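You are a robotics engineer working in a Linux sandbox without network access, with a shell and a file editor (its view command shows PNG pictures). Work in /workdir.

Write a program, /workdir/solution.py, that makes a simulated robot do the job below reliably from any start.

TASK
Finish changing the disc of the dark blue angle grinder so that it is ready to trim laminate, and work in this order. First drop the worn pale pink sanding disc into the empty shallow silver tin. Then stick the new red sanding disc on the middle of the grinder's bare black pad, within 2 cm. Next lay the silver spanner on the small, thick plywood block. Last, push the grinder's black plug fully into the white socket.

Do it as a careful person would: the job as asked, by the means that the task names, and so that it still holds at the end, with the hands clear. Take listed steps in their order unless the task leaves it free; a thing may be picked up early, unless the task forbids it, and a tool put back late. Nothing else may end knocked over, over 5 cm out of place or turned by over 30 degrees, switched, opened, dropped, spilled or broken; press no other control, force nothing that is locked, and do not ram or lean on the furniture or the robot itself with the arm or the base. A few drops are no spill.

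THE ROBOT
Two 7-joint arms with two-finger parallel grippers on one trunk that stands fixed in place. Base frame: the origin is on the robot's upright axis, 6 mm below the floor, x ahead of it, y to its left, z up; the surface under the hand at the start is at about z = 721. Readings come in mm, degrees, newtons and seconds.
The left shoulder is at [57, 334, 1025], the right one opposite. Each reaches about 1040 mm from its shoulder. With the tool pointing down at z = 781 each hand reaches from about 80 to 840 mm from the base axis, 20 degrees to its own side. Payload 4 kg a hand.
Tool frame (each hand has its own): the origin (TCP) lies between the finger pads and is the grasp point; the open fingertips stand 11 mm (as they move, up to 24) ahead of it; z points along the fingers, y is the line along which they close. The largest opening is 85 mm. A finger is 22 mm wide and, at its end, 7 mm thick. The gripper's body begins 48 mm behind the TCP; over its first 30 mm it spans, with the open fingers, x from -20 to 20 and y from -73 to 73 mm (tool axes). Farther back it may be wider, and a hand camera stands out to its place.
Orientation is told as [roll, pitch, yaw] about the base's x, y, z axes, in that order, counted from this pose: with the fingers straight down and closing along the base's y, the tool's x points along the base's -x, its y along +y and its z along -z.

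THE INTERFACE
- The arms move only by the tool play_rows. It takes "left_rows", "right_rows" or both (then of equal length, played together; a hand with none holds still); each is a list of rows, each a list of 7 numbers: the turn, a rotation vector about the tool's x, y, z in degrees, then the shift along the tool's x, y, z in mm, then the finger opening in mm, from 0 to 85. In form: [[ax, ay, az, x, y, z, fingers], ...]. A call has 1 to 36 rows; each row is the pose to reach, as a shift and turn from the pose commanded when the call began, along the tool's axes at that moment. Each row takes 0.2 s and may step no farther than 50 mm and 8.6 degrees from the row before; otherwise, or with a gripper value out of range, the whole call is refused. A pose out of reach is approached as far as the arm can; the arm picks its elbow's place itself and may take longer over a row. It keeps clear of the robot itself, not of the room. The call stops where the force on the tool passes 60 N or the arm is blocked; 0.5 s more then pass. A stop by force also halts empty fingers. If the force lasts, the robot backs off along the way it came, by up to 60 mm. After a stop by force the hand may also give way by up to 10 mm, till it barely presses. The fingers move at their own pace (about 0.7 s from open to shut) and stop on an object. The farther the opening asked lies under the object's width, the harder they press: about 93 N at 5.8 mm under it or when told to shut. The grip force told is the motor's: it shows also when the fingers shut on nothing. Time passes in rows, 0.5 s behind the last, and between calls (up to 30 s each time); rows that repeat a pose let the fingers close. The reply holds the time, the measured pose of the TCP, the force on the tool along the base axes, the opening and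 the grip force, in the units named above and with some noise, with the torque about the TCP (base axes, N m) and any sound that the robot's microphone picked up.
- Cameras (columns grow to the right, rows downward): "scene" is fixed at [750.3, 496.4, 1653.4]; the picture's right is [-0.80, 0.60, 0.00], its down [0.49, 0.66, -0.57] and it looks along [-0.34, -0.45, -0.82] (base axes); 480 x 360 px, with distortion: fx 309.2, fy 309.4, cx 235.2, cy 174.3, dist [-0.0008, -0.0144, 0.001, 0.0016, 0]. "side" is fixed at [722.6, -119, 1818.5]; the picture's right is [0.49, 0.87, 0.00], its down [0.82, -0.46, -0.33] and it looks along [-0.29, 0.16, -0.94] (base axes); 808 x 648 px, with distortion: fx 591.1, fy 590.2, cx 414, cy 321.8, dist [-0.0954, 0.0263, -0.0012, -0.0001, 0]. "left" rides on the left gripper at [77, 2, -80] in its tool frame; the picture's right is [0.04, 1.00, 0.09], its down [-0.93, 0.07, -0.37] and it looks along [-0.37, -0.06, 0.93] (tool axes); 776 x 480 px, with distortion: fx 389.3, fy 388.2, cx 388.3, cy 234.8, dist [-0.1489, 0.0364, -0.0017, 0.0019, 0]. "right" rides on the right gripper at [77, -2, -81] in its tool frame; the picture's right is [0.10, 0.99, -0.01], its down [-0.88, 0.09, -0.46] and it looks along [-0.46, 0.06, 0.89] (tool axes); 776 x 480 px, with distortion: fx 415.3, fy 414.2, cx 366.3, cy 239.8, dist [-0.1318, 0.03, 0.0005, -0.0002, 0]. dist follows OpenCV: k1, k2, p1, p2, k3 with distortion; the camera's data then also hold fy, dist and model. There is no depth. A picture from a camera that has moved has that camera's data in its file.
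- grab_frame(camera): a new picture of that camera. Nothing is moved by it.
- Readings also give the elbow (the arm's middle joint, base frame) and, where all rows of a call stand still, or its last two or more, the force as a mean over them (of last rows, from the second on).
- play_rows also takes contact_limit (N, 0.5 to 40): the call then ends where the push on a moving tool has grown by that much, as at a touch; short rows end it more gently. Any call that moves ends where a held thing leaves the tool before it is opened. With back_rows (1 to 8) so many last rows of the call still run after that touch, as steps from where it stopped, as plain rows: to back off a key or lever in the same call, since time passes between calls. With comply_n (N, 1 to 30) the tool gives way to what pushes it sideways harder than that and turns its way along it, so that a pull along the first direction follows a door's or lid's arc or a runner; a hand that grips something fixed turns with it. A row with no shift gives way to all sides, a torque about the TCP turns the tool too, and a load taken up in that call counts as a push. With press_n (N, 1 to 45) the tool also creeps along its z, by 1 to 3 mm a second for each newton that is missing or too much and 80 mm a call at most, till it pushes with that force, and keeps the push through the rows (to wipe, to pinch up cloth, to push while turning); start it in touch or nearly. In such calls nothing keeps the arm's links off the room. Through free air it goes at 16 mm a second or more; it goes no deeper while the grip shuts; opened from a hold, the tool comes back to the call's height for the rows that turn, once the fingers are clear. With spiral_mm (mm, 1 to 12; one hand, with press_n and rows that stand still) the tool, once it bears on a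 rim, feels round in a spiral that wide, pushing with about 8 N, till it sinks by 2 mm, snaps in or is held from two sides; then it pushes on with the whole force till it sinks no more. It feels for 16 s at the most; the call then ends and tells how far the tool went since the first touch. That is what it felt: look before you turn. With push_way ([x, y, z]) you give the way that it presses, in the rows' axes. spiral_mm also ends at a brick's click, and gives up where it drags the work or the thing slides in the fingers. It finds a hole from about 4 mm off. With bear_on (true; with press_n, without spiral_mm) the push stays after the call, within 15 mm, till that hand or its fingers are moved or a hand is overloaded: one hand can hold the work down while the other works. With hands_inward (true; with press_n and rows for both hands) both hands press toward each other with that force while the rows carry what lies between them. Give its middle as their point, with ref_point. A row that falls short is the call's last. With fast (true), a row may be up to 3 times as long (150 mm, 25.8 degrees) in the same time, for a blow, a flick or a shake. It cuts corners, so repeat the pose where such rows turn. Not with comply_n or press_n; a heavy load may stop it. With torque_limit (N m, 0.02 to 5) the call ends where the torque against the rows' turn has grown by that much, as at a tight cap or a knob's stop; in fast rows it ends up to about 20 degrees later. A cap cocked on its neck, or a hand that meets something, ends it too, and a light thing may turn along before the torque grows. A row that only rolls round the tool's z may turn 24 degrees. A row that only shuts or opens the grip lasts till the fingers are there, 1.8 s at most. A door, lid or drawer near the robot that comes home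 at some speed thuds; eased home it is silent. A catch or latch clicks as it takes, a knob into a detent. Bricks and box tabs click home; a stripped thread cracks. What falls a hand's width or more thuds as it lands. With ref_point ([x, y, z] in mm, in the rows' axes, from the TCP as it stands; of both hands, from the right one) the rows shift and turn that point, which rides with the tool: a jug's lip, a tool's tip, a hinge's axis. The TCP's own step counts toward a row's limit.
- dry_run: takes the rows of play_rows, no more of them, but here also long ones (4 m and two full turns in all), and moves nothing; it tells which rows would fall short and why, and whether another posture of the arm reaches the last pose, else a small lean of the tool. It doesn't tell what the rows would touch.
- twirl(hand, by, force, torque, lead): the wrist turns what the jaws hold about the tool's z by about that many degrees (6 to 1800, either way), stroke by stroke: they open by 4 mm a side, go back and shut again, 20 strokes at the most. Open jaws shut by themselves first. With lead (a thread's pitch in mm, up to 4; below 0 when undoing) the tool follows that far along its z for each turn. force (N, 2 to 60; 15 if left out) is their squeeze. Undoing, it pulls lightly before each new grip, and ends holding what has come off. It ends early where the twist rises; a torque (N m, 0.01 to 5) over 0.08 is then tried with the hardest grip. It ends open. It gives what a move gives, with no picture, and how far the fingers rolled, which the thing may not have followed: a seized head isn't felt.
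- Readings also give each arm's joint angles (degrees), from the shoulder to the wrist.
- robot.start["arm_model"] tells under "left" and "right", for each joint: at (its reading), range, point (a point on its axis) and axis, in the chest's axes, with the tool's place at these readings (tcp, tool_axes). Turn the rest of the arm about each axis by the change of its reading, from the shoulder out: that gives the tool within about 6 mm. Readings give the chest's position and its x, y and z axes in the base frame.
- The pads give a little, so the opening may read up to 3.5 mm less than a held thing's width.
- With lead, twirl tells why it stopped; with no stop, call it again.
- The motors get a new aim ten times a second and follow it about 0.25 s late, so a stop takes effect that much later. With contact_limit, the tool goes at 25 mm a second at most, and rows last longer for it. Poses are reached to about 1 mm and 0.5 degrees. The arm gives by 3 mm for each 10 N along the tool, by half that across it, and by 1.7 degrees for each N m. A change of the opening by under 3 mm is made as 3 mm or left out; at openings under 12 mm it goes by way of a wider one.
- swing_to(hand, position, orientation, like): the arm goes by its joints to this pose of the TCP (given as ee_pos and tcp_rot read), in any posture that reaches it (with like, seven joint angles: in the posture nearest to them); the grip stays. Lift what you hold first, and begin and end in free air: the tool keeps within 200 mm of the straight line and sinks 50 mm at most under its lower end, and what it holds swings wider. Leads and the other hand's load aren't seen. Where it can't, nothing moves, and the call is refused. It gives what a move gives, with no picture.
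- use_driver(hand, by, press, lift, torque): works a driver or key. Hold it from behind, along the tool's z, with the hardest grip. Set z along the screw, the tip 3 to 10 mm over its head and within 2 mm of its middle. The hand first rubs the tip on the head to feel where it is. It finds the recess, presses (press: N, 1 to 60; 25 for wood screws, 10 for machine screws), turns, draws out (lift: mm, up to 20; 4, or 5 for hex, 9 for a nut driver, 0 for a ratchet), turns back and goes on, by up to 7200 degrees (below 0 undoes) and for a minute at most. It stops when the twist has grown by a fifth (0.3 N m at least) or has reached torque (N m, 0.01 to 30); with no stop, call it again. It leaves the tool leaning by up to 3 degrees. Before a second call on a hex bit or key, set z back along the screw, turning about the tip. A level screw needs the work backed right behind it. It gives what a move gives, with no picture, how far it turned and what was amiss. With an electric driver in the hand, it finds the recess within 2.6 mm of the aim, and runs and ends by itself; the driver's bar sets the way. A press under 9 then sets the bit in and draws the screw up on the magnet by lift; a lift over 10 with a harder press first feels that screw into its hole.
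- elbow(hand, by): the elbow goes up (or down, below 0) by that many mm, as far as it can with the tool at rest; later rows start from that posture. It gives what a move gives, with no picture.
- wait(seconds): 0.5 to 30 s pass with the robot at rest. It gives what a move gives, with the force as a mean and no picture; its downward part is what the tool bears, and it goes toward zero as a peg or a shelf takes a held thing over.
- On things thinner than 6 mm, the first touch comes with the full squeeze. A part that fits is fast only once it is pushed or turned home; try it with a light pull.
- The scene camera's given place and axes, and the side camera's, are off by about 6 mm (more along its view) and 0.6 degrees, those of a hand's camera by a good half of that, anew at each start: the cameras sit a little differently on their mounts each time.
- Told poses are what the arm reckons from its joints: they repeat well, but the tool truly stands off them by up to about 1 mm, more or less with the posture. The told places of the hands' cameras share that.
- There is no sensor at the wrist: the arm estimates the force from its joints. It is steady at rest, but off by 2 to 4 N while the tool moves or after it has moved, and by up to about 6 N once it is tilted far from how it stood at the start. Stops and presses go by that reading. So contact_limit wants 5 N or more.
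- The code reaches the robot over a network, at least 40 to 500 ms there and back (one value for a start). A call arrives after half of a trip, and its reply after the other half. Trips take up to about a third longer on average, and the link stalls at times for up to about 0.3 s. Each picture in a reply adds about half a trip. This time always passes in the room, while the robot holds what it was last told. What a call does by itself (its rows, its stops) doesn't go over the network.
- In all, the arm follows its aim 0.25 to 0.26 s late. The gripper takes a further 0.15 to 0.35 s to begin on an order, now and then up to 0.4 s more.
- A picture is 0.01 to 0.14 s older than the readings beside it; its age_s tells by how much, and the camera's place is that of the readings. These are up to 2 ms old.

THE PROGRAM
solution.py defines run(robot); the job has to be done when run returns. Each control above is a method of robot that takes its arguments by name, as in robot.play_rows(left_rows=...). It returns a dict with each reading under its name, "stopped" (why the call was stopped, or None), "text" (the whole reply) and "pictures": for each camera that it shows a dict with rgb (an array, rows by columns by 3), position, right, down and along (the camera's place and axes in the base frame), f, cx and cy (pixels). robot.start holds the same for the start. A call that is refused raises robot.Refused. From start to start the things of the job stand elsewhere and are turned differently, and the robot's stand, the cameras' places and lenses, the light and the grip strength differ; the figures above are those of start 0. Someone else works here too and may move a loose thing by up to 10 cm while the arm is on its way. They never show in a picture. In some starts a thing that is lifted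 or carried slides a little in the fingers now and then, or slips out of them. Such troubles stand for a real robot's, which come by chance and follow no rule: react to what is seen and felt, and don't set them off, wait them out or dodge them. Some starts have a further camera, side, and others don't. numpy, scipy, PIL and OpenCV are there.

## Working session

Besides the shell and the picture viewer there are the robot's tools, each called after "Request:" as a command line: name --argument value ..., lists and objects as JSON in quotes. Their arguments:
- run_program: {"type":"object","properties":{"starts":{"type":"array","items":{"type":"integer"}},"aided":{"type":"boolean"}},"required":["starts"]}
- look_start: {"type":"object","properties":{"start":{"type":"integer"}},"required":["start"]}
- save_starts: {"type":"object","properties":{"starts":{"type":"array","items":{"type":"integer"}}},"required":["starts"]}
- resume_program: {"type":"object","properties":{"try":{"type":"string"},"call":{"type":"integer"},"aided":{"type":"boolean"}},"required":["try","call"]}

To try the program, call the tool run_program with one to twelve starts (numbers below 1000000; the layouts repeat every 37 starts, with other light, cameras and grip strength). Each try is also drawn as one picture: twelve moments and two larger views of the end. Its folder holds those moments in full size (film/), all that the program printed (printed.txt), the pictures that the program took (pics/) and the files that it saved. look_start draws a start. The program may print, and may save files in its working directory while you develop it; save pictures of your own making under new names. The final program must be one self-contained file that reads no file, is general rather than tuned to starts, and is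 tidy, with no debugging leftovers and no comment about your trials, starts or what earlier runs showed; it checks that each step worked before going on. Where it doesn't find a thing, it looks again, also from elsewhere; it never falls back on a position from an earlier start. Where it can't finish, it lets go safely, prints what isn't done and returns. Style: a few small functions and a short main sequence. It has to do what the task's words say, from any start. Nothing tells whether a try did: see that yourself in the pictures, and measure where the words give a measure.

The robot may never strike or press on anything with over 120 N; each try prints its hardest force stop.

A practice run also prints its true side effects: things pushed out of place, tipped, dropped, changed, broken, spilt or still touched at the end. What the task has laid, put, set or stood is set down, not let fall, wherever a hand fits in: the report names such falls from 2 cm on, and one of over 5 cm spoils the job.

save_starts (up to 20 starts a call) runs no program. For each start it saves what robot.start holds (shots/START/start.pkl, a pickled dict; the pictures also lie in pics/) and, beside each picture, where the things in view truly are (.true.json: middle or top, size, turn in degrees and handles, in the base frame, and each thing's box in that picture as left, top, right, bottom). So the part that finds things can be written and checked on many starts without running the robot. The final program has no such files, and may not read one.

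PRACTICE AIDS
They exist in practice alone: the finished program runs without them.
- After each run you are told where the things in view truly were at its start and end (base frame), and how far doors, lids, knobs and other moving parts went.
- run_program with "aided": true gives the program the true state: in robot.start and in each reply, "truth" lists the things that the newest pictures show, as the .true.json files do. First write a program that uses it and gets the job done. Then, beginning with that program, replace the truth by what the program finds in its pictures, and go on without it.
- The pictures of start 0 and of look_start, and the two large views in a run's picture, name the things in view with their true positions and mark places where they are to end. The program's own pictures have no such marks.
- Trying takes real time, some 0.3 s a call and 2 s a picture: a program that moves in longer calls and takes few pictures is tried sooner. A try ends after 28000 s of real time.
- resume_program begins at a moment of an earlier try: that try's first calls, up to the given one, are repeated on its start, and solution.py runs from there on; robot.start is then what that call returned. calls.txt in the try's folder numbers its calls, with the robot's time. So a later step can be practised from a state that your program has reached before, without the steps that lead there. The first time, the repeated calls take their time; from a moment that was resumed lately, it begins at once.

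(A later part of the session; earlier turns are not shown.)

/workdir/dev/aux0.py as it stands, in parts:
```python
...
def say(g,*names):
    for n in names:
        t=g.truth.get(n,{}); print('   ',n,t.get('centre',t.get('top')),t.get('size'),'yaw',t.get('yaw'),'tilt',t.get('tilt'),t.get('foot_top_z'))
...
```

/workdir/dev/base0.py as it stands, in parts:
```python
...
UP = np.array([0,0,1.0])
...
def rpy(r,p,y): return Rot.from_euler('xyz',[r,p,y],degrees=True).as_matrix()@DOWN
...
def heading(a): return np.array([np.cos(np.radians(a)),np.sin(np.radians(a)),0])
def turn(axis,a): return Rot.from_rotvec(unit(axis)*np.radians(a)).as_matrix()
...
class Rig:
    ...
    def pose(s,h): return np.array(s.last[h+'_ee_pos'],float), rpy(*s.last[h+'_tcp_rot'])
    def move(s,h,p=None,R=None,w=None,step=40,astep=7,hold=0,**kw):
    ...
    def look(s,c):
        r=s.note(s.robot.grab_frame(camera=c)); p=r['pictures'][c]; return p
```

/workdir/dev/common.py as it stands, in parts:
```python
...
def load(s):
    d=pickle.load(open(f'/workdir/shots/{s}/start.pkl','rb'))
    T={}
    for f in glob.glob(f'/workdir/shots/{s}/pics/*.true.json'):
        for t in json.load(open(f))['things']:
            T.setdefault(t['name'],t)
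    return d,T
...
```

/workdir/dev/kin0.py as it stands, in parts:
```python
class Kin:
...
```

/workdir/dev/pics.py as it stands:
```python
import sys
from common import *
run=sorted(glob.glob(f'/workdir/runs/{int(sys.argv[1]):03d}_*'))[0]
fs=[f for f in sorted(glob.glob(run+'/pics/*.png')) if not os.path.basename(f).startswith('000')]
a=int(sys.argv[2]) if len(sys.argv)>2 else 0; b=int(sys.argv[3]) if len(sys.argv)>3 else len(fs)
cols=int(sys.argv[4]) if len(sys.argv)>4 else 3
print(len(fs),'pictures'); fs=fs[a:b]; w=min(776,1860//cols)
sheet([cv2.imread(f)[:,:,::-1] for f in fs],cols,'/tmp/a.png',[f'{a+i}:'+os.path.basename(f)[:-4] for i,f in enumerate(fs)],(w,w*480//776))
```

```bash
cd /workdir/dev; cut -c1-200 ../runs/006*/printed.txt; python3 pics.py 6
```

```text
right t=3.3 to [ 560. -480. 1000.] err [-0.7  0.2 -0.6] 0.2 w 85.2 0.0 F [-0.3, -0.2, -0.7] q [-34.0, 34.6, -31.0, 72.2, 17.2, 77.9, 93.8] el [252.0, -467.0, 1372.8] 
right t=6.6 to [ 560. -400.  900.] err [ 0.4 -0.1  0. ] 0.2 w 85.2 0.0 F [0.4, -1.3, 0.7] q [-12.7, 34.7, -7.5, 86.8, 5.0, 59.0, 3.8] el [292.1, -388.0, 1371.1] 
right t=10.0 to [ 560. -330.  860.] err [-0.5 -0.5  0.7] 0.3 w 85.2 0.1 F [-1.0, 0.0, -0.3] q [-23.5, 47.3, -2.8, 85.6, -37.6, 69.1, -47.7] el [341.1, -457.9, 1310.1] 
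left t=13.8 to [ 388.3  -82.2 1097.2] err [-0.5  0.2 -0.1] 0.2 w 30.0 0.0 F [1.4, 3.2, 1.1] q [33.2, 35.4, -40.6, 55.0, 22.2, 96.3, 14.5] el [264.9, 203.9, 1370.0] 
left t=16.8 to [388.3 -82.2 997.2] err [ 0.8 -0.1 -0.2] 0.4 w 30.0 0.0 F [1.2, 2.3, -1.4] q [76.9, 47.3, -14.4, 101.9, 84.3, 94.3, -59.7] el [135.0, 31.0, 1312.0] 
left t=18.2 to [388.3 -82.2 847.2] err [-0.3 -0.9  0. ] 0.2 w 30.0 0.0 F [0.9, 1.8, 0.4] q [78.2, 66.2, -12.6, 98.9, 87.4, 92.5, -75.4] el [144.1, -44.7, 1196.0] 
left t=20.7 to [444.6 -72.3 837.1] err [ 0.2  0.2 -1. ] 0.4 w 30.0 0.0 F [-0.7, 1.0, -2.6] q [72.9, 66.8, -9.6, 99.3, 92.9, 87.8, -75.1] el [179.1, -38.1, 1190.9] 
left t=24.0 to [444.8 -72.1 836.1] err [-0.1  0.1  0.5] 0.1 w 3.6 82.6 F [0.3, 1.6, -3.0] q [72.9, 66.7, -9.7, 99.4, 92.9, 87.7, -75.0] el [178.9, -37.1, 1192.0] 
    used sanding disc [501.0, -61.0, 842.0] [95.0, 95.0, 1.0] yaw 98.0 tilt 10 [833.0, 851.0]
    wood stain tin [522.0, -55.0, 778.0] [103.0, 103.0, 113.0] yaw 97.0 tilt 0 [721.0, 834.0]
left t=25.8 to [444.7 -72.  886.6] err [-0.6  0.4  0.6] 0.1 w 3.6 82.8 F [1.0, 1.3, -4.7] q [72.6, 60.0, -10.3, 101.8, 91.7, 87.8, -70.8] el [173.8, -15.0, 1236.1] 
    used sanding disc [501.0, -61.0, 893.0] [95.0, 95.0, 1.0] yaw 98.0 tilt 10 [883.0, 902.0]
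    wood stain tin [522.0, -55.0, 778.0] [103.0, 103.0, 113.0] yaw 97.0 tilt 0 [721.0, 834.0]
left t=28.4 to [678.8 -32.7 946. ] err [ 0.  -0.1 -0.4] 0.6 w 3.6 82.7 F [1.0, 2.2, -0.6] q [31.9, 47.3, -24.3, 75.1, 72.6, 55.3, -7.6] el [323.9, 173.0, 1312.0] 
    used sanding disc [729.0, -23.0, 918.0] [95.0, 95.0, 1.0] yaw 98.0 tilt 25 [896.0, 939.0]
left t=30.0 to [688.6 -30.9 821. ] err [0.8 0.3 0.6] 0.1 w 4.0 83.2 F [0.0, 2.5, 0.9] q [34.2, 58.0, -18.5, 77.5, 83.2, 48.6, -22.6] el [357.0, 134.8, 1249.1] 
    used sanding disc [739.0, -20.0, 793.0] [95.0, 95.0, 1.0] yaw 98.0 tilt 24 [772.0, 815.0]
left t=32.9 to [689.4 -30.6 821.6] err [-0.5  0.3 -0.5] 0.4 w 30.0 0.1 F [0.7, 1.9, -1.2] q [34.4, 58.1, -18.4, 77.5, 83.3, 48.9, -22.8] el [356.8, 133.0, 1248.9] 
idth: 85.2
right_grasp_force: 0.0
right_joint angles: [-23.5, 47.4, -2.8, 85.5, -37.5, 69.1, -47.6]
right_elbow: [342.0, -457.9, 1310.0]
left joints allow a turn about the tool's z of: [190.0, -250.0]
chest position: [0.2, -0.0, 1024.8]
chest axes: [[1.0, 0.0, 0.0], [0.0, 1.0, 0.0], [0.0, 0.0, 1.0]]
    used sanding disc [747.0, -19.0, 801.0] [95.0, 95.0, 1.0] yaw 99.0 tilt 29 [776.0, 826.0]
    shallow tin [728.0, -24.0, 746.0] [123.0, 120.0, 49.0] yaw -179.0 tilt 0 [721.0, 770.0]
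left t=34.3 to [678.8 -32.7 916. ] err [-0.2 -0.2  0.2] 0.2 w 30.0 0.1 F [0.4, 2.7, -1.4] q [33.0, 49.5, -22.3, 76.2, 74.4, 53.8, -11.1] el [329.8, 161.0, 1300.0] 
    used sanding disc [739.0, -21.0, 898.0] [95.0, 95.0, 1.0] yaw 98.0 tilt 26 [875.0, 920.0]
    shallow tin [728.0, -24.0, 746.0] [123.0, 120.0, 49.0] yaw -179.0 tilt 0 [721.0, 770.0]
13 pictures
```

View /tmp/a.png

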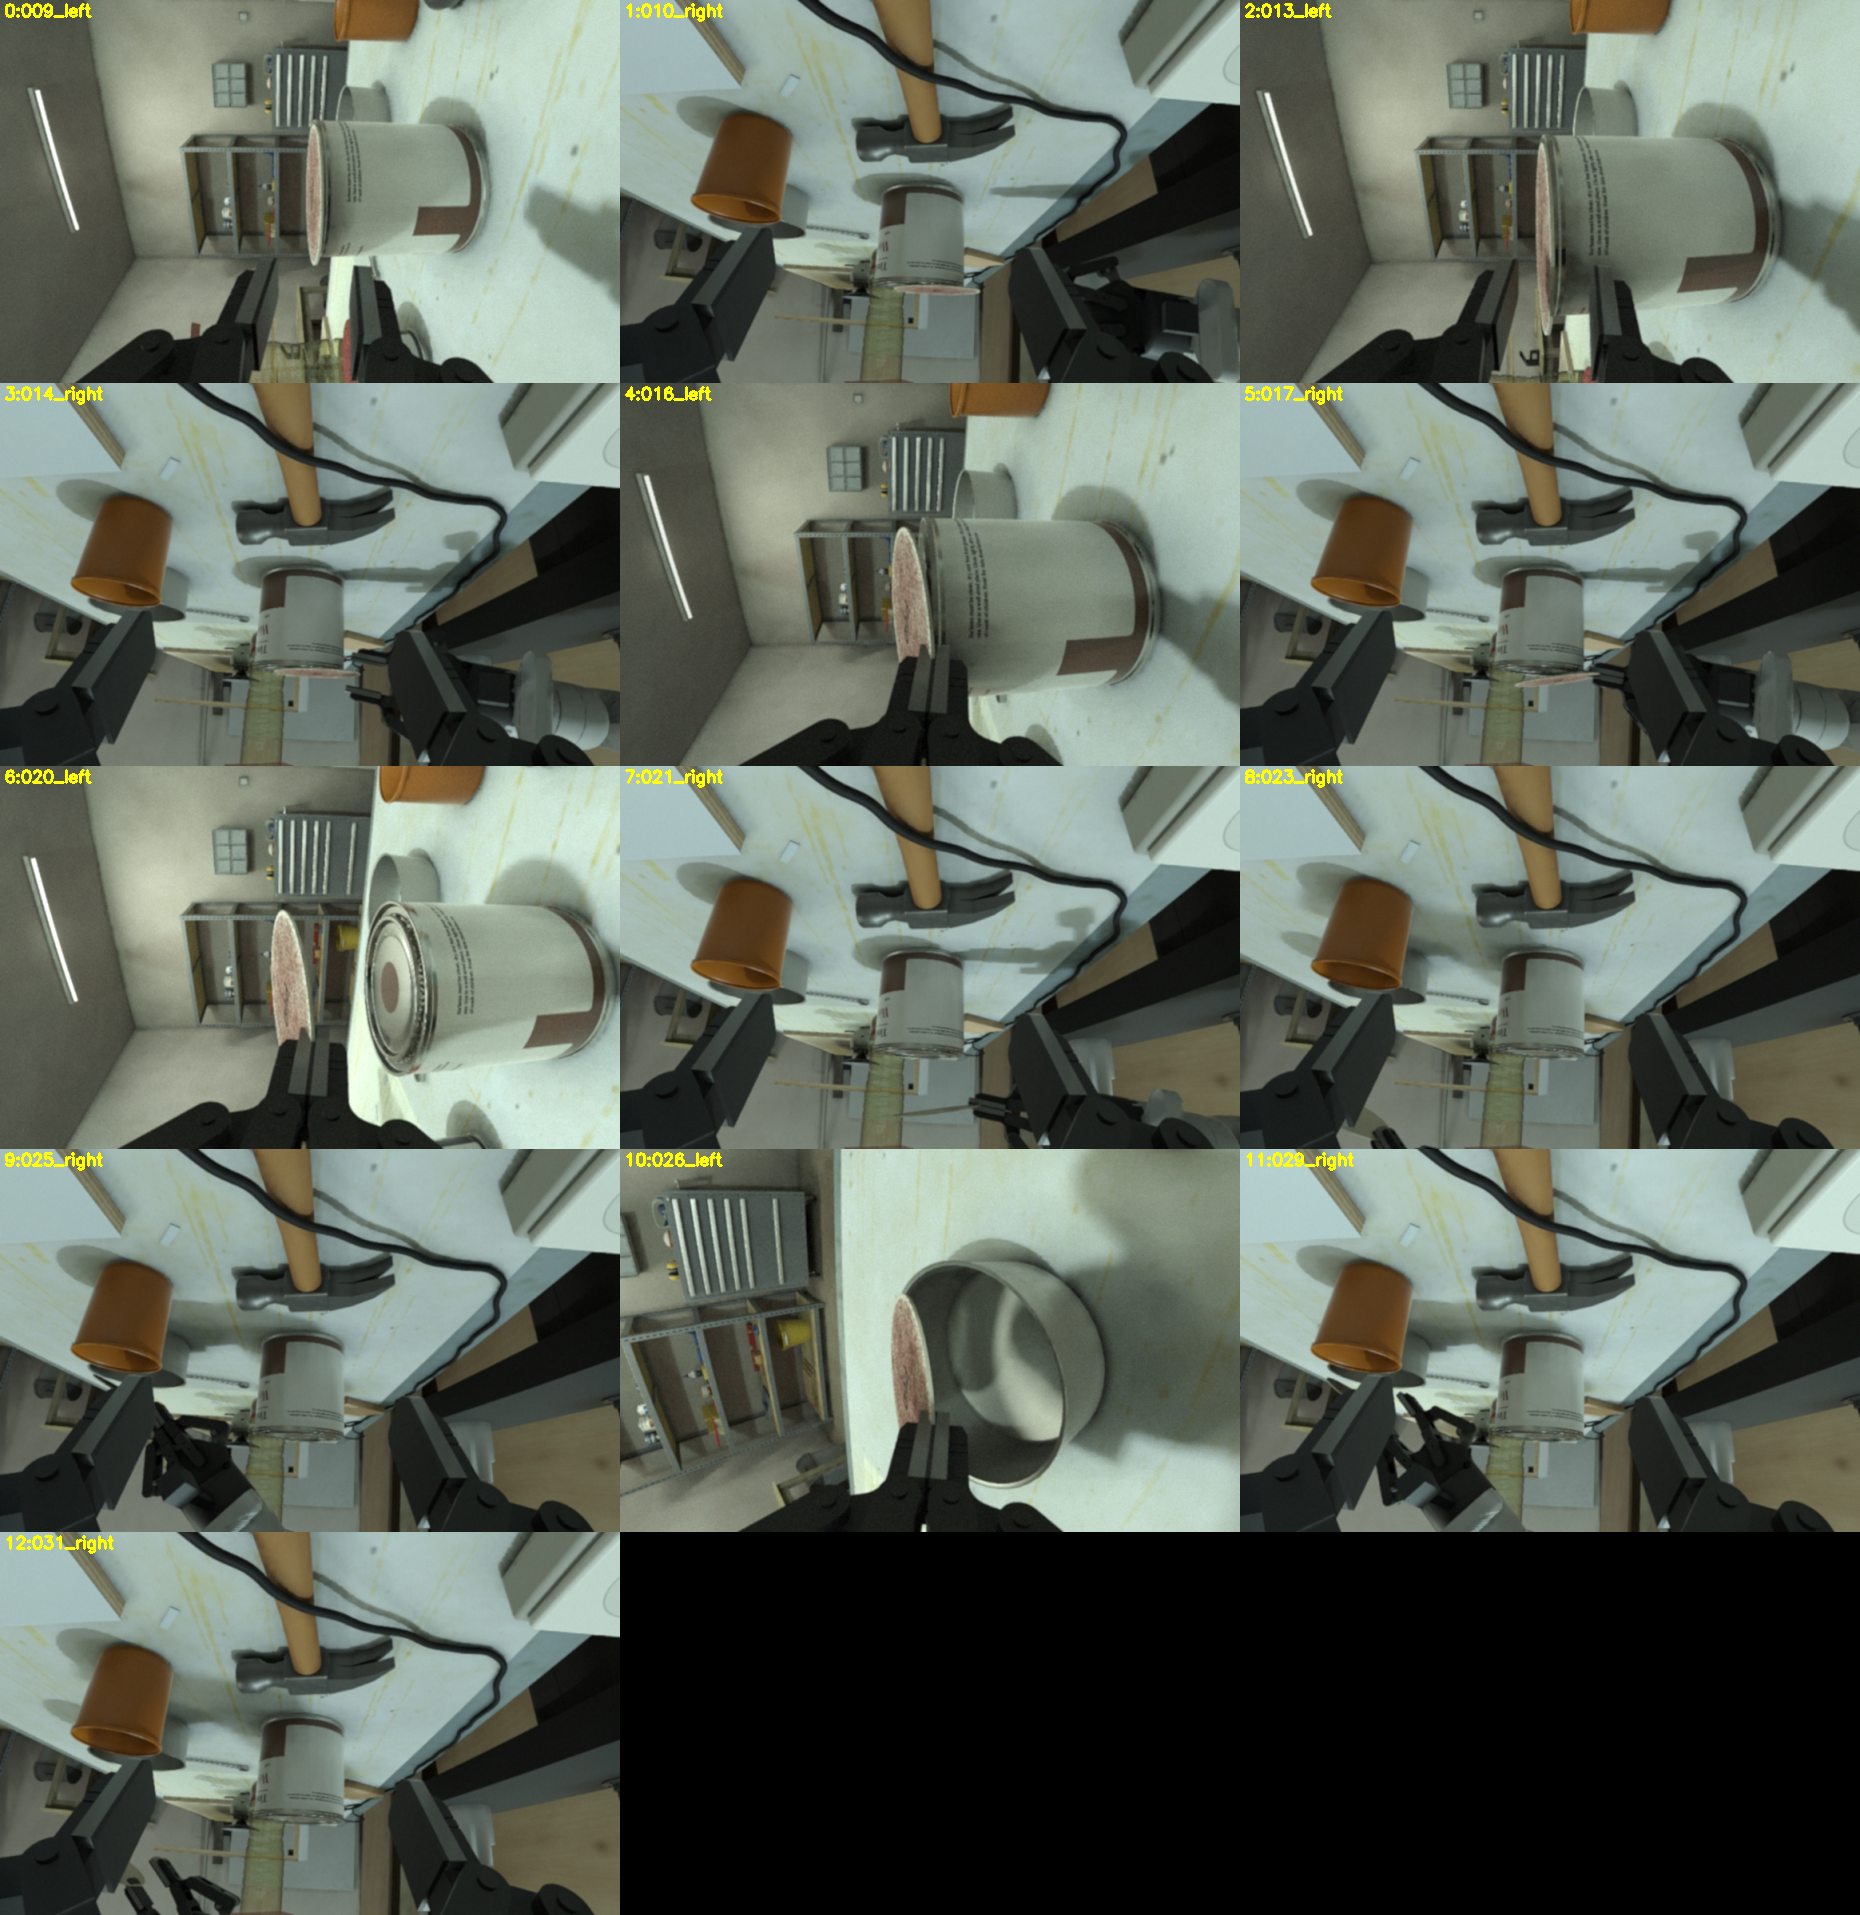

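```bash
cd /workdir/dev; cat >> common.py <<'E'
def ray(p,uv):
    K=np.array([[p['f'],0,p['cx']],[0,p['fy'],p['cy']],[0,0,1]])
    n=cv2.undistortPointsIter(np.array(uv,float).reshape(-1,1,2),K,np.array(p['dist'],float),None,None,(3,50,1e-9))[:,0]
    d=n[:,:1]*p['right']+n[:,1:]*p['down']+p['along']; return d/np.linalg.norm(d,axis=1)[:,None]
def tri(obs):
    A=np.zeros((3,3));b=np.zeros(3)
    for p,uv in obs:
        d=ray(p,uv)[0]; M=np.eye(3)-np.outer(d,d); A+=M; b+=M@p['position']
    return np.linalg.solve(A,b)
def onz(p,uv,z):
    d=ray(p,uv); return p['position']+d*((z-p['position'][2])/d[:,2:])
E
python3 -c "
from common import *
d,T=load(0); P=d['pictures']
print(onz(P['side'],[(623,246),(777,397)],721), onz(P['left'],[(680,215),(638,455)],721), tri([(P['side'],(650,211)),(P['left'],(745,262))]))
for s in range(12):
    d,T=load(s); pad=np.array(T['grinder pad face']['top']); a=np.radians(T['grinder pad face']['yaw']-90); R=np.array([[np.cos(a),np.sin(a),0],[-np.sin(a),np.cos(a),0],[0,0,1]]); sc=T['grinder pad face']['size'][0]/100
    print(s,*[(R@(np.array(T[n]['centre'])-pad)/sc).round() for n in ('new coarse disc','used sanding disc','socket','grinder switch') if n in T])
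"
cat > e2.py <<'E'
def pinch(g,h,D,r,az,pitch,depth=11):
    Rd=rpy(0,0,90+az); R=turn(heading(az-90),90-pitch)@Rd; z=R[:,2]
    far=D+heading(az)*32; tip=far-z*(32+r-depth)+[0,0,1.5]
    w=2*(tip[2]-D[2])+16
    g.move(h,tip-z*24-heading(az)*50+[0,0,150],R,w=w)
    g.move(h,tip-z*24-heading(az)*50,R)
    g.move(h,tip-z*24,R,step=10); g.look(h)
    g.move(h,w=0,hold=2); g.look(h)
def run(robot):
    g=Rig(robot); K={h:Kin(robot.start,h) for h in('left','right')}; g.pose0={h:g.pose(h) for h in K}
    D=np.array(g.truth['used sanding disc']['centre']); Tn=np.array(g.truth['shallow tin']['centre'])
    g.move('right',[520,-450,1100])
    az=15; Rd=rpy(0,0,90+az)
    g.move('left',D-heading(az)*110+[0,0,250],Rd,w=30)
    pinch(g,'left',D,47.5,az,5); say(g,'used sanding disc','wood stain tin')
    g.move('left',g.pose('left')[0]+[0,0,50],step=15); g.look('left'); say(g,'used sanding disc','wood stain tin')
    R2=turn(heading(az-90),30)@Rd
    g.move('left',Tn+[0,0,200]-heading(az)*20,R2); 
    g.move('left',Tn+[0,0,85]-heading(az)*20,R2); g.look('left'); say(g,'used sanding disc')
    r=g.move('left',w=30,hold=2); g.look('left'); say(g,'used sanding disc','shallow tin')
    g.move('left',Tn+[0,0,200]-heading(az)*50,R2)
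    D=np.array(g.truth['new coarse disc']['centre']); az=35
    g.move('left',D-heading(az)*110+[0,0,200],turn(heading(az-90),80)@rpy(0,0,90+az))
    pinch(g,'left',D,47.5,az,10,10); say(g,'new coarse disc','small wax polish tin')
    g.move('left',g.pose('left')[0]+[0,0,50],step=15); g.look('left'); say(g,'new coarse disc','small wax polish tin')
E
cat base0.py kin0.py aux0.py e2.py > ../solution.py
```

```text
[[458.02368187 531.90097038 721.        ]
 [873.58788763 608.85887551 721.        ]] [[462.67562329 533.7616477  721.        ]
 [891.36850843 619.40643086 721.        ]] [462.54635487 527.25542621 858.89242662]
0 [-179. -283.  -29.] [-172. -471.   18.] [-313. -765.  -67.] [-94. -31. -68.]
1 [-179. -281.  -28.] [-171. -468.   17.] [-310. -759.  -66.] [-94. -31. -67.]
2 [-178. -282.  -26.] [-170. -469.   18.] [-310. -760.  -67.] [-94. -32. -68.]
3 [-177. -285.  -24.] [-168. -472.   17.] [-303. -766.  -65.] [-95. -33. -67.]
4 [-181. -283.  -24.] [-174. -473.   18.] [-316. -766.  -67.] [-95. -32. -68.]
5 [-176. -285.  -26.] [-166. -472.   18.] [-301. -766.  -65.] [-93. -32. -68.]
6 [-178. -283.  -29.] [-170. -470.   17.] [-309. -761.  -66.] [-94. -32. -68.]
7 [-179. -284.  -32.] [-169. -473.   18.] [-308. -767.  -68.]
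8 [-179. -284.  -28.] [-171. -471.   17.] [-310. -764.  -66.] [-94. -32. -68.]
9 [-181. -284.  -28.] [-172. -472.   17.] [-314. -766.  -67.] [-95. -33. -68.]
10 [-179. -281.  -29.] [-171. -468.   17.] [-311. -759.  -66.] [-94. -31. -68.]
11 [-177. -285.  -29.] [-167. -472.   17.] [-305. -767.  -67.] [-93. -32. -68.]
```

Request:
run_program --starts '[0]' --aided true

```text
start 0: the program ran to its end; ended at 36 s after 25 calls; force stops 0; side effects: disc coarse is still touched; picture: runs/007_start0/film.png
truly, at the start (base frame, mm): used sanding disc middle [503.0, -62.0, 835.0], turned 97.0 degrees; shallow tin middle [728.0, -24.0, 746.0], turned -179.0 degrees; new coarse disc middle [473.0, 122.0, 788.0], turned 97.0 degrees; grinder pad face top [615.0, 422.0, 817.0], turned 97.0 degrees; spanner middle [671.0, 134.0, 725.0], turned -13.0 degrees; plywood block middle [378.0, 264.0, 729.0], turned -35.0 degrees; grinder plug middle [485.0, -458.0, 741.0], turned 147.0 degrees; socket middle [400.0, -367.0, 751.0], turned 97.0 degrees; glue spreader middle [553.0, 275.0, 986.0], turned 149.0 degrees; cut-off glue bottle middle [553.0, 275.0, 853.0], turned 124.0 degrees; small wax polish tin middle [473.0, 122.0, 754.0], turned 97.0 degrees; wood stain tin middle [522.0, -55.0, 778.0], turned 97.0 degrees; grinder cord middle [358.0, 254.0, 731.0]; claw hammer middle [566.0, -349.0, 735.0], turned 104.0 degrees; grinder switch middle [526.0, 380.0, 750.0], slid to 0.0 (shut 0.0, open 10.0); grinder pad middle [615.0, 422.0, 811.0], turned to 0.0 degrees (shut 0.0, open 360.0)
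truly, at the end (base frame, mm): used sanding disc middle [722.0, -26.0, 726.0], turned 96.0 degrees; shallow tin middle [728.0, -24.0, 746.0], turned -179.0 degrees; new coarse disc middle [474.0, 123.0, 844.0], turned 97.0 degrees; grinder pad face top [615.0, 422.0, 817.0], turned 97.0 degrees; spanner middle [671.0, 134.0, 725.0], turned -13.0 degrees; plywood block middle [378.0, 264.0, 729.0], turned -35.0 degrees; grinder plug middle [485.0, -458.0, 741.0], turned 147.0 degrees; socket middle [400.0, -367.0, 751.0], turned 97.0 degrees; small wax polish tin middle [473.0, 122.0, 754.0], turned 97.0 degrees; wood stain tin middle [522.0, -55.0, 778.0], turned 97.0 degrees; grinder cord middle [358.0, 254.0, 731.0]; cut-off glue bottle middle [553.0, 275.0, 853.0], turned 124.0 degrees; glue spreader middle [553.0, 275.0, 986.0], turned 149.0 degrees; grinder switch middle [526.0, 380.0, 750.0], slid to 0.0 (shut 0.0, open 10.0); laminate chip middle [687.0, 275.0, 722.0], turned -103.0 degrees; angle grinder middle [501.0, 409.0, 756.0], turned 7.0 degrees
truly, parts that move: grinder switch slides from 0 (shut) to 10 (open) mm: 0 at the start, 0 to 0 on the way, 0 at the end; grinder pad turns from 0 (shut) to 360 (open) degrees: 0 at the start, 0 to 0 on the way, 0 at the end
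, -67.7] el [162.0, -33.1, 1211.0] 
    used sanding disc [507.0, -61.0, 890.0] [95.0, 95.0, 1.0] yaw 96.0 tilt 5 [884.0, 895.0]
    wood stain tin [522.0, -55.0, 778.0] [103.0, 103.0, 113.0] yaw 97.0 tilt 0 [721.0, 834.0]
left t=19.8 to [708.7 -29.2 946. ] err [-0.3 -0.9 -1.1] 0.5 w 1.2 84.9 F [0.3, 3.0, 0.9] q [27.2, 55.5, -31.8, 50.5, 55.7, 69.0, 15.3] el [369.9, 178.2, 1266.0] 
left t=21.2 to [708.7 -29.2 831. ] err [-0.8 -0.2  0.7] 0.4 w 1.2 85.3 F [2.3, 1.6, -0.8] q [27.0, 62.3, -29.3, 57.3, 60.6, 59.4, 6.2] el [393.1, 167.1, 1222.8] 
    used sanding disc [739.0, -21.0, 776.0] [95.0, 95.0, 1.0] yaw 101.0 tilt 60 [728.0, 823.0]
left t=23.1 to [707.9 -29.4 831.7] err [ 0.   0.3 -0.2] 0.1 w 30.0 0.1 F [2.3, 1.5, -0.6] q [27.0, 62.3, -29.3, 57.3, 60.5, 59.4, 6.3] el [393.1, 167.1, 1222.8] 
    used sanding disc [722.0, -26.0, 726.0] [95.0, 95.0, 1.0] yaw 96.0 tilt 0 [725.0, 726.0]
    shallow tin [728.0, -24.0, 746.0] [123.0, 120.0, 49.0] yaw -179.0 tilt 0 [721.0, 770.0]
left t=24.5 to [679.7 -36.9 946. ] err [-0.2  0.4  0. ] 0.2 w 30.0 0.1 F [1.1, 1.7, 0.0] q [28.3, 52.9, -31.4, 55.6, 55.2, 68.7, 11.6] el [356.8, 176.9, 1281.1] 
left t=26.8 to [382.9  58.9 988. ] err [ 0.  -0.6 -0.8] 0.4 w 30.0 0.0 F [3.4, 2.2, 0.3] q [88.3, 46.1, 11.5, 106.2, 59.5, 86.2, -61.1] el [74.0, 25.8, 1315.1] 
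left t=28.1 to [382.8  58.9 955.7] err [-0.   0.1 -0.5] 0.4 w 42.8 0.0 F [0.5, 2.4, -0.6] q [87.9, 50.4, 11.1, 105.6, 58.6, 84.7, -64.2] el [77.1, 5.0, 1291.8] 
left t=29.6 to [382.8  58.9 805.7] err [ 0.3 -0.4  0.1] 0.4 w 42.8 0.0 F [0.3, 2.4, 0.7] q [87.2, 70.5, 9.9, 99.4, 57.3, 77.6, -76.1] el [85.0, -66.2, 1164.0] 
left t=31.2 to [423.8  87.5 805.7] err [0.5 0.6 0.1] 0.2 w 42.8 0.1 F [0.1, 1.0, -0.7] q [83.4, 70.0, 12.7, 104.0, 62.6, 71.8, -78.7] el [110.8, -63.2, 1168.0] 
left t=33.7 to [424.3  88.1 805.8] err [-0.2 -0.4  0.2] 0.2 w 1.2 85.3 F [0.1, 1.1, -0.5] q [83.5, 69.9, 12.7, 104.0, 62.6, 71.8, -78.8] el [111.1, -61.9, 1168.0] 
    new coarse disc [475.0, 124.0, 795.0] [95.0, 95.0, 1.0] yaw 97.0 tilt 10 [782.0, 807.0]
    small wax polish tin [473.0, 122.0, 754.0] [68.0, 68.0, 66.0] yaw 97.0 tilt 0 [721.0, 787.0]
left t=35.3 to [424.1  87.7 856. ] err [-0.3  0.3 -0.4] 0.1 w 1.2 84.6 F [1.0, 2.6, -3.1] q [83.7, 62.9, 13.2, 107.2, 63.0, 73.4, -75.3] el [106.1, -43.0, 1215.0] 
    new coarse disc [474.0, 123.0, 844.0] [95.0, 95.0, 1.0] yaw 97.0 tilt 10 [832.0, 857.0]
    small wax polish tin [473.0, 122.0, 754.0] [68.0, 68.0, 66.0] yaw 97.0 tilt 0 [721.0, 787.0]
```

```bash
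cd /workdir/dev; cut -c1-110 ../runs/007*/printed.txt; python3 pics.py 7 0 9 4
```

```text
right t=2.8 to [ 520. -450. 1100.] err [-0.8  1.3  0.5] 0.0 w 85.2 0.0 F [-1.1, 0.6, 0.5] q [-44.6, 31.5, -56.
left t=6.6 to [ 396.7  -90.5 1085. ] err [-0.4 -1.  -1.2] 0.2 w 30.0 0.0 F [-0.8, 2.6, 0.2] q [34.5, 37.0, -38
left t=9.9 to [396.6 -90.5 994.6] err [-0.1  0.   1.5] 0.2 w 30.0 0.1 F [0.4, 3.7, 1.0] q [79.4, 52.3, -9.7, 9
left t=11.5 to [396.6 -90.5 844.6] err [ 0.4  0.6 -0.7] 0.2 w 30.0 0.1 F [1.8, 1.4, -0.1] q [80.1, 70.9, -8.5,
left t=13.1 to [444.9 -77.6 844.6] err [-0.   0.2 -0.1] 0.5 w 30.0 0.0 F [0.5, 1.0, -2.0] q [75.9, 70.3, -6.0,
left t=15.4 to [444.9 -77.4 844.5] err [-0.4 -0.1  0. ] 0.0 w 1.2 85.0 F [0.4, 0.9, -2.4] q [75.9, 70.3, -6.1,
    used sanding disc [503.0, -62.0, 839.0] [95.0, 95.0, 1.0] yaw 97.0 tilt 5 [834.0, 844.0]
    wood stain tin [522.0, -55.0, 778.0] [103.0, 103.0, 113.0] yaw 97.0 tilt 0 [721.0, 834.0]
left t=17.0 to [444.5 -77.5 894.5] err [0.6 0.5 0.9] 0.0 w 1.2 84.9 F [-0.1, 2.4, -3.4] q [75.2, 63.8, -7.2, 9
    used sanding disc [507.0, -61.0, 890.0] [95.0, 95.0, 1.0] yaw 96.0 tilt 5 [884.0, 895.0]
    wood stain tin [522.0, -55.0, 778.0] [103.0, 103.0, 113.0] yaw 97.0 tilt 0 [721.0, 834.0]
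left t=19.8 to [708.7 -29.2 946. ] err [-0.3 -0.9 -1.1] 0.5 w 1.2 84.9 F [0.3, 3.0, 0.9] q [27.2, 55.5, -31.8,
left t=21.2 to [708.7 -29.2 831. ] err [-0.8 -0.2  0.7] 0.4 w 1.2 85.3 F [2.3, 1.6, -0.8] q [27.0, 62.3, -29.3
    used sanding disc [739.0, -21.0, 776.0] [95.0, 95.0, 1.0] yaw 101.0 tilt 60 [728.0, 823.0]
left t=23.1 to [707.9 -29.4 831.7] err [ 0.   0.3 -0.2] 0.1 w 30.0 0.1 F [2.3, 1.5, -0.6] q [27.0, 62.3, -29.3
    used sanding disc [722.0, -26.0, 726.0] [95.0, 95.0, 1.0] yaw 96.0 tilt 0 [725.0, 726.0]
    shallow tin [728.0, -24.0, 746.0] [123.0, 120.0, 49.0] yaw -179.0 tilt 0 [721.0, 770.0]
left t=24.5 to [679.7 -36.9 946. ] err [-0.2  0.4  0. ] 0.2 w 30.0 0.1 F [1.1, 1.7, 0.0] q [28.3, 52.9, -31.4,
left t=26.8 to [382.9  58.9 988. ] err [ 0.  -0.6 -0.8] 0.4 w 30.0 0.0 F [3.4, 2.2, 0.3] q [88.3, 46.1, 11.5, 
left t=28.1 to [382.8  58.9 955.7] err [-0.   0.1 -0.5] 0.4 w 42.8 0.0 F [0.5, 2.4, -0.6] q [87.9, 50.4, 11.1,
left t=29.6 to [382.8  58.9 805.7] err [ 0.3 -0.4  0.1] 0.4 w 42.8 0.0 F [0.3, 2.4, 0.7] q [87.2, 70.5, 9.9, 9
left t=31.2 to [423.8  87.5 805.7] err [0.5 0.6 0.1] 0.2 w 42.8 0.1 F [0.1, 1.0, -0.7] q [83.4, 70.0, 12.7, 10
left t=33.7 to [424.3  88.1 805.8] err [-0.2 -0.4  0.2] 0.2 w 1.2 85.3 F [0.1, 1.1, -0.5] q [83.5, 69.9, 12.7,
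    new coarse disc [475.0, 124.0, 795.0] [95.0, 95.0, 1.0] yaw 97.0 tilt 10 [782.0, 807.0]
    small wax polish tin [473.0, 122.0, 754.0] [68.0, 68.0, 66.0] yaw 97.0 tilt 0 [721.0, 787.0]
left t=35.3 to [424.1  87.7 856. ] err [-0.3  0.3 -0.4] 0.1 w 1.2 84.6 F [1.0, 2.6, -3.1] q [83.7, 62.9, 13.2,
    new coarse disc [474.0, 123.0, 844.0] [95.0, 95.0, 1.0] yaw 97.0 tilt 10 [832.0, 857.0]
    small wax polish tin [473.0, 122.0, 754.0] [68.0, 68.0, 66.0] yaw 97.0 tilt 0 [721.0, 787.0]
8 pictures
```

View /tmp/a.png

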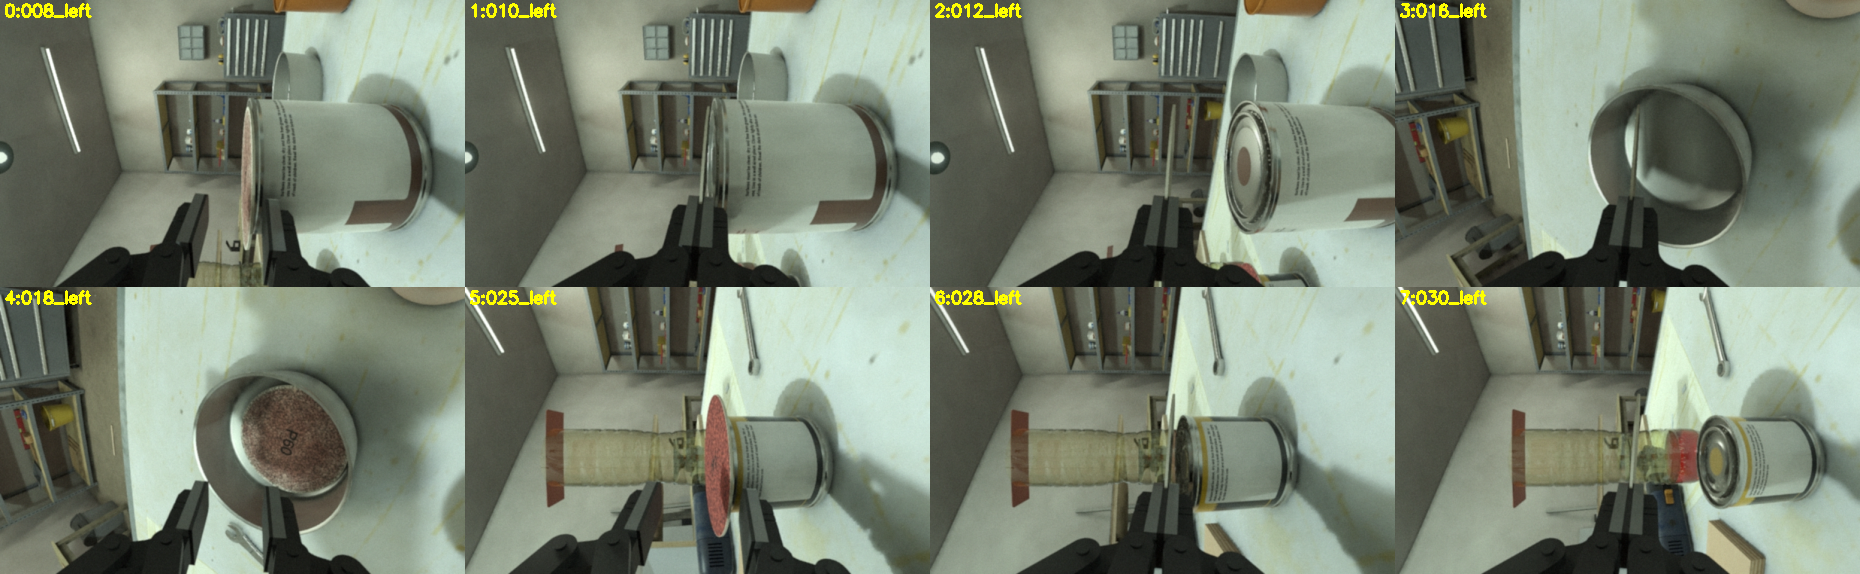

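```bash
cd /workdir/dev; cat > e3.py <<'E'
def sd(az,pitch): return turn(heading(az-90),90-pitch)@rpy(0,0,90+az)
def run(robot):
    g=Rig(robot); g.open['left']=0
    g.look('side'); g.look('scene')
    P=np.array([615,422,817.]); az=-15; pitch=25; R=sd(az,pitch); z=R[:,2]
    g.move('left',[430,80,1050],sd(35,30))
    g.move('left',[480,200,1150],sd(10,55))
    g.move('left',[540,440,1150],sd(az,55)); g.look('left'); say(g,'new coarse disc')
    far=P+heading(az)*(47.5-5); tcp=far-z*(47.5+61)
    g.move('left',tcp+[0,0,60],sd(az,40)); g.move('left',tcp+[0,0,15],R); g.look('left'); say(g,'new coarse disc')
    g.move('left',tcp+[0,0,1],R,step=5); g.look('left'); say(g,'new coarse disc')
    g.move('left',w=14,hold=2); g.look('left'); say(g,'new coarse disc')
    for k in (1,2,3):
        a=np.radians(pitch-7*k); edge=far-heading(az)*95*np.cos(a)+UP*95*np.sin(a)
        g.move('left',edge-z*13+R[:,1]*7*np.sign(R[2,1]),R,step=5); g.look('left'); say(g,'new coarse disc')
    r=g.move('left',g.pose('left')[0]-heading(az)*25,R,step=25); g.look('left'); say(g,'new coarse disc','grinder pad face'); print(r['text'][-200:])
    g.move('left',g.pose('left')[0]+[0,0,100],sd(az,40)); g.look('left'); g.look('side'); say(g,'new coarse disc','grinder pad face')
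E
cat base0.py kin0.py aux0.py e3.py > ../solution.py; tail -3 ../runs/007*/calls.txt
```

```text
23 33.8 s grab_frame
24 35.3 s play_rows
25 35.5 s grab_frame
```

Request:
resume_program --try "007_start0" --call 24 --aided true

```text
start 0: the program ran to its end; ended at 56 s after 24 calls; force stops 0; side effects: none; picture: runs/008_start0/film.png
truly, at the start (base frame, mm): used sanding disc middle [503.0, -62.0, 835.0], turned 97.0 degrees; shallow tin middle [728.0, -24.0, 746.0], turned -179.0 degrees; new coarse disc middle [473.0, 122.0, 788.0], turned 97.0 degrees; grinder pad face top [615.0, 422.0, 817.0], turned 97.0 degrees; spanner middle [671.0, 134.0, 725.0], turned -13.0 degrees; plywood block middle [378.0, 264.0, 729.0], turned -35.0 degrees; grinder plug middle [485.0, -458.0, 741.0], turned 147.0 degrees; socket middle [400.0, -367.0, 751.0], turned 97.0 degrees; glue spreader middle [553.0, 275.0, 986.0], turned 149.0 degrees; cut-off glue bottle middle [553.0, 275.0, 853.0], turned 124.0 degrees; small wax polish tin middle [473.0, 122.0, 754.0], turned 97.0 degrees; wood stain tin middle [522.0, -55.0, 778.0], turned 97.0 degrees; grinder cord middle [358.0, 254.0, 731.0]; claw hammer middle [566.0, -349.0, 735.0], turned 104.0 degrees; grinder switch middle [526.0, 380.0, 750.0], slid to 0.0 (shut 0.0, open 10.0); grinder pad middle [615.0, 422.0, 811.0], turned to 0.0 degrees (shut 0.0, open 360.0)
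truly, at the end (base frame, mm): used sanding disc middle [722.0, -26.0, 726.0], turned 96.0 degrees; shallow tin middle [728.0, -24.0, 746.0], turned -179.0 degrees; new coarse disc middle [612.0, 424.0, 818.0], turned 47.0 degrees; grinder pad face top [615.0, 422.0, 817.0], turned 97.0 degrees; spanner middle [671.0, 134.0, 725.0], turned -13.0 degrees; plywood block middle [378.0, 264.0, 729.0], turned -35.0 degrees; grinder plug middle [485.0, -458.0, 741.0], turned 147.0 degrees; socket middle [400.0, -367.0, 751.0], turned 97.0 degrees; grinder pad middle [615.0, 422.0, 811.0], turned to -0.1 degrees (shut 0.0, open 360.0); glue spreader middle [553.0, 275.0, 986.0], turned 149.0 degrees; angle grinder middle [501.0, 409.0, 756.0], turned 7.0 degrees; cut-off glue bottle middle [553.0, 275.0, 853.0], turned 124.0 degrees; grinder switch middle [526.0, 380.0, 750.0], slid to 0.0 (shut 0.0, open 10.0); flat file middle [549.0, 496.0, 723.0], turned -171.0 degrees; laminate chip middle [680.0, 367.0, 722.0], turned 143.0 degrees; laminate chip middle [687.0, 275.0, 722.0], turned -103.0 degrees
truly, parts that move: grinder switch slides from 0 (shut) to 10 (open) mm: 0 at the start, 0 to 0 on the way, 0 at the end; grinder pad turns from 0 (shut) to 360 (open) degrees: 0 at the start, -0.3 to 0 on the way, -0.1 at the end
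-36.5, 126.5, 130.0, 39.6, -12.3, 99.1] el [143.9, 562.0, 1365.9] 
left t=45.3 to [561.1 436.5 877.9] err [-0.1 -0.3 -0.7] 0.4 w 1.2 85.2 F [0.5, 1.3, -1.1] q [108.2, -55.0, 138.6, 137.0, 40.6, -41.3, 119.8] el [182.9, 649.9, 1269.2] 
    new coarse disc [616.0, 422.0, 850.0] [95.0, 95.0, 1.0] yaw 49.0 tilt 25 [822.0, 879.0]
left t=46.8 to [561.1 436.5 863.9] err [-0.3  0.6  0.1] 0.3 w 1.2 85.1 F [0.0, 1.6, 1.3] q [109.2, -57.7, 140.5, 137.1, 40.2, -44.0, 122.1] el [192.0, 659.1, 1252.9] 
    new coarse disc [616.0, 423.0, 838.0] [95.0, 95.0, 1.0] yaw 49.0 tilt 25 [810.0, 865.0]
left t=48.6 to [560.8 437.1 864. ] err [-0.1  0.  -0.1] 0.1 w 14.0 0.1 F [0.2, 1.7, 0.9] q [109.2, -57.7, 140.5, 137.1, 40.2, -43.9, 122.1] el [192.1, 657.8, 1252.9] 
    new coarse disc [615.0, 424.0, 835.0] [95.0, 95.0, 1.0] yaw 49.0 tilt 21 [811.0, 858.0]
left t=50.2 to [560.3 436.7 858.2] err [ 0.1  0.3 -0.4] 0.4 w 14.0 0.2 F [0.5, 2.4, -1.5] q [109.5, -58.5, 141.1, 136.9, 40.5, -44.2, 123.1] el [195.0, 661.2, 1248.0] 
    new coarse disc [614.0, 423.0, 832.0] [95.0, 95.0, 1.0] yaw 49.0 tilt 18 [812.0, 852.0]
left t=51.6 to [557.5 437.4 847. ] err [ 0.4 -0.8  0.3] 0.4 w 14.0 0.1 F [0.9, 2.3, 1.0] q [110.1, -60.4, 142.5, 137.3, 40.2, -46.2, 124.9] el [201.1, 665.9, 1235.9] 
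    new coarse disc [613.0, 424.0, 827.0] [95.0, 95.0, 1.0] yaw 48.0 tilt 11 [814.0, 840.0]
left t=53.1 to [556.  437.8 835.5] err [ 0.  -0.   1.3] 0.2 w 14.0 0.0 F [-1.0, 2.0, 1.9] q [109.5, -62.7, 143.2, 136.7, 41.7, -46.5, 125.8] el [200.0, 675.0, 1221.1] 
    new coarse disc [613.0, 424.0, 822.0] [95.0, 95.0, 1.0] yaw 47.0 tilt 5 [816.0, 829.0]
left t=54.1 to [531.9 444.3 836.8] err [-0.2  0.4 -1.4] 0.2 w 14.0 0.0 F [1.3, 1.7, -1.3] q [106.2, -62.6, 144.9, 139.1, 45.4, -47.0, 125.9] el [180.0, 681.9, 1221.9] 
    new coarse disc [612.0, 424.0, 818.0] [95.0, 95.0, 1.0] yaw 47.0 tilt 0 [817.0, 819.0]
    grinder pad face [615.0, 422.0, 817.0] [99.0, 99.0] yaw 97.0 tilt None None

right_elbow: [207.7, -486.8, 1386.0]
left joints allow a turn about the tool's z of: [70.0, -360.0]
chest position: [0.2, -0.0, 1024.8]
chest axes: [[1.0, 0.0, 0.0], [0.0, 1.0, 0.0], [0.0, 0.0, 1.0]]
left t=55.8 to [531.7 444.7 935.4] err [ 0.5 -0.8  0.8] 0.4 w 14.0 0.1 F [-0.5, 1.9, -1.1] q [96.4, -36.0, 117.8, 132.5, 41.1, -8.3, 99.5] el [102.0, 570.0, 1367.8] 
    new coarse disc [612.0, 424.0, 818.0] [95.0, 95.0, 1.0] yaw 47.0 tilt 0 [817.0, 819.0]
    grinder pad face [615.0, 422.0, 817.0] [99.0, 99.0] yaw 97.0 tilt None None
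```

```bash
cd /workdir/dev; cut -c1-170 ../runs/008*/printed.txt; python3 pics.py 8 0 12 4
```

```text
left t=37.5 to [ 430.   80. 1050.] err [-0.2  0.5  1.1] 0.3 w 1.2 85.0 F [0.5, 0.4, -1.4] q [75.7, 26.0, 8.9, 102.9, 55.5, 78.5, -38.3] el [111.0, 152.1, 1403.0] 
left t=39.6 to [ 480.  200. 1150.] err [-0.2 -0.8 -0.3] 0.1 w 1.2 85.1 F [1.4, -0.3, -1.8] q [52.2, -3.1, 18.0, 100.6, 28.8, 59.0, 36.2] el [51.9, 350.1, 1445.1] 
left t=41.7 to [ 540.  440. 1150.] err [ 0.6 -0.6  0.4] 0.2 w 1.2 84.7 F [0.2, 1.6, -0.1] q [86.8, -30.1, 79.4, 94.2, 24.7, 56.9, 98.5] el [59.0, 536.2, 1392.0] 
    new coarse disc [575.0, 432.0, 1099.0] [95.0, 95.0, 1.0] yaw 58.0 tilt 55 [1046.0, 1152.0]
left t=44.1 to [561.1 436.5 922.9] err [0.  1.1 0.7] 0.4 w 1.2 85.0 F [0.0, 1.1, -0.4] q [106.3, -36.5, 126.5, 130.0, 39.6, -12.3, 99.1] el [143.9, 562.0, 1365.9] 
left t=45.3 to [561.1 436.5 877.9] err [-0.1 -0.3 -0.7] 0.4 w 1.2 85.2 F [0.5, 1.3, -1.1] q [108.2, -55.0, 138.6, 137.0, 40.6, -41.3, 119.8] el [182.9, 649.9, 1269.2] 
    new coarse disc [616.0, 422.0, 850.0] [95.0, 95.0, 1.0] yaw 49.0 tilt 25 [822.0, 879.0]
left t=46.8 to [561.1 436.5 863.9] err [-0.3  0.6  0.1] 0.3 w 1.2 85.1 F [0.0, 1.6, 1.3] q [109.2, -57.7, 140.5, 137.1, 40.2, -44.0, 122.1] el [192.0, 659.1, 1252.9] 
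    new coarse disc [616.0, 423.0, 838.0] [95.0, 95.0, 1.0] yaw 49.0 tilt 25 [810.0, 865.0]
left t=48.6 to [560.8 437.1 864. ] err [-0.1  0.  -0.1] 0.1 w 14.0 0.1 F [0.2, 1.7, 0.9] q [109.2, -57.7, 140.5, 137.1, 40.2, -43.9, 122.1] el [192.1, 657.8, 1252.9] 
    new coarse disc [615.0, 424.0, 835.0] [95.0, 95.0, 1.0] yaw 49.0 tilt 21 [811.0, 858.0]
left t=50.2 to [560.3 436.7 858.2] err [ 0.1  0.3 -0.4] 0.4 w 14.0 0.2 F [0.5, 2.4, -1.5] q [109.5, -58.5, 141.1, 136.9, 40.5, -44.2, 123.1] el [195.0, 661.2, 1248.0] 
    new coarse disc [614.0, 423.0, 832.0] [95.0, 95.0, 1.0] yaw 49.0 tilt 18 [812.0, 852.0]
left t=51.6 to [557.5 437.4 847. ] err [ 0.4 -0.8  0.3] 0.4 w 14.0 0.1 F [0.9, 2.3, 1.0] q [110.1, -60.4, 142.5, 137.3, 40.2, -46.2, 124.9] el [201.1, 665.9, 1235.9] 
    new coarse disc [613.0, 424.0, 827.0] [95.0, 95.0, 1.0] yaw 48.0 tilt 11 [814.0, 840.0]
left t=53.1 to [556.  437.8 835.5] err [ 0.  -0.   1.3] 0.2 w 14.0 0.0 F [-1.0, 2.0, 1.9] q [109.5, -62.7, 143.2, 136.7, 41.7, -46.5, 125.8] el [200.0, 675.0, 1221.1] 
    new coarse disc [613.0, 424.0, 822.0] [95.0, 95.0, 1.0] yaw 47.0 tilt 5 [816.0, 829.0]
left t=54.1 to [531.9 444.3 836.8] err [-0.2  0.4 -1.4] 0.2 w 14.0 0.0 F [1.3, 1.7, -1.3] q [106.2, -62.6, 144.9, 139.1, 45.4, -47.0, 125.9] el [180.0, 681.9, 1221.9] 
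    new coarse disc [612.0, 424.0, 818.0] [95.0, 95.0, 1.0] yaw 47.0 tilt 0 [817.0, 819.0]
    grinder pad face [615.0, 422.0, 817.0] [99.0, 99.0] yaw 97.0 tilt None None

right_elbow: [207.7, -486.8, 1386.0]
left joints allow a turn about the tool's z of: [70.0, -360.0]
chest position: [0.2, -0.0, 1024.8]
chest axes: [[1.0, 0.0, 0.0], [0.0, 1.0, 0.0], [0.0, 0.0, 1.0]]
left t=55.8 to [531.7 444.7 935.4] err [ 0.5 -0.8  0.8] 0.4 w 14.0 0.1 F [-0.5, 1.9, -1.1] q [96.4, -36.0, 117.8, 132.5, 41.1, -8.3, 99.5] el [102.0, 570.0, 1367.8] 
    new coarse disc [612.0, 424.0, 818.0] [95.0, 95.0, 1.0] yaw 47.0 tilt 0 [817.0, 819.0]
    grinder pad face [615.0, 422.0, 817.0] [99.0, 99.0] yaw 97.0 tilt None None
12 pictures
```

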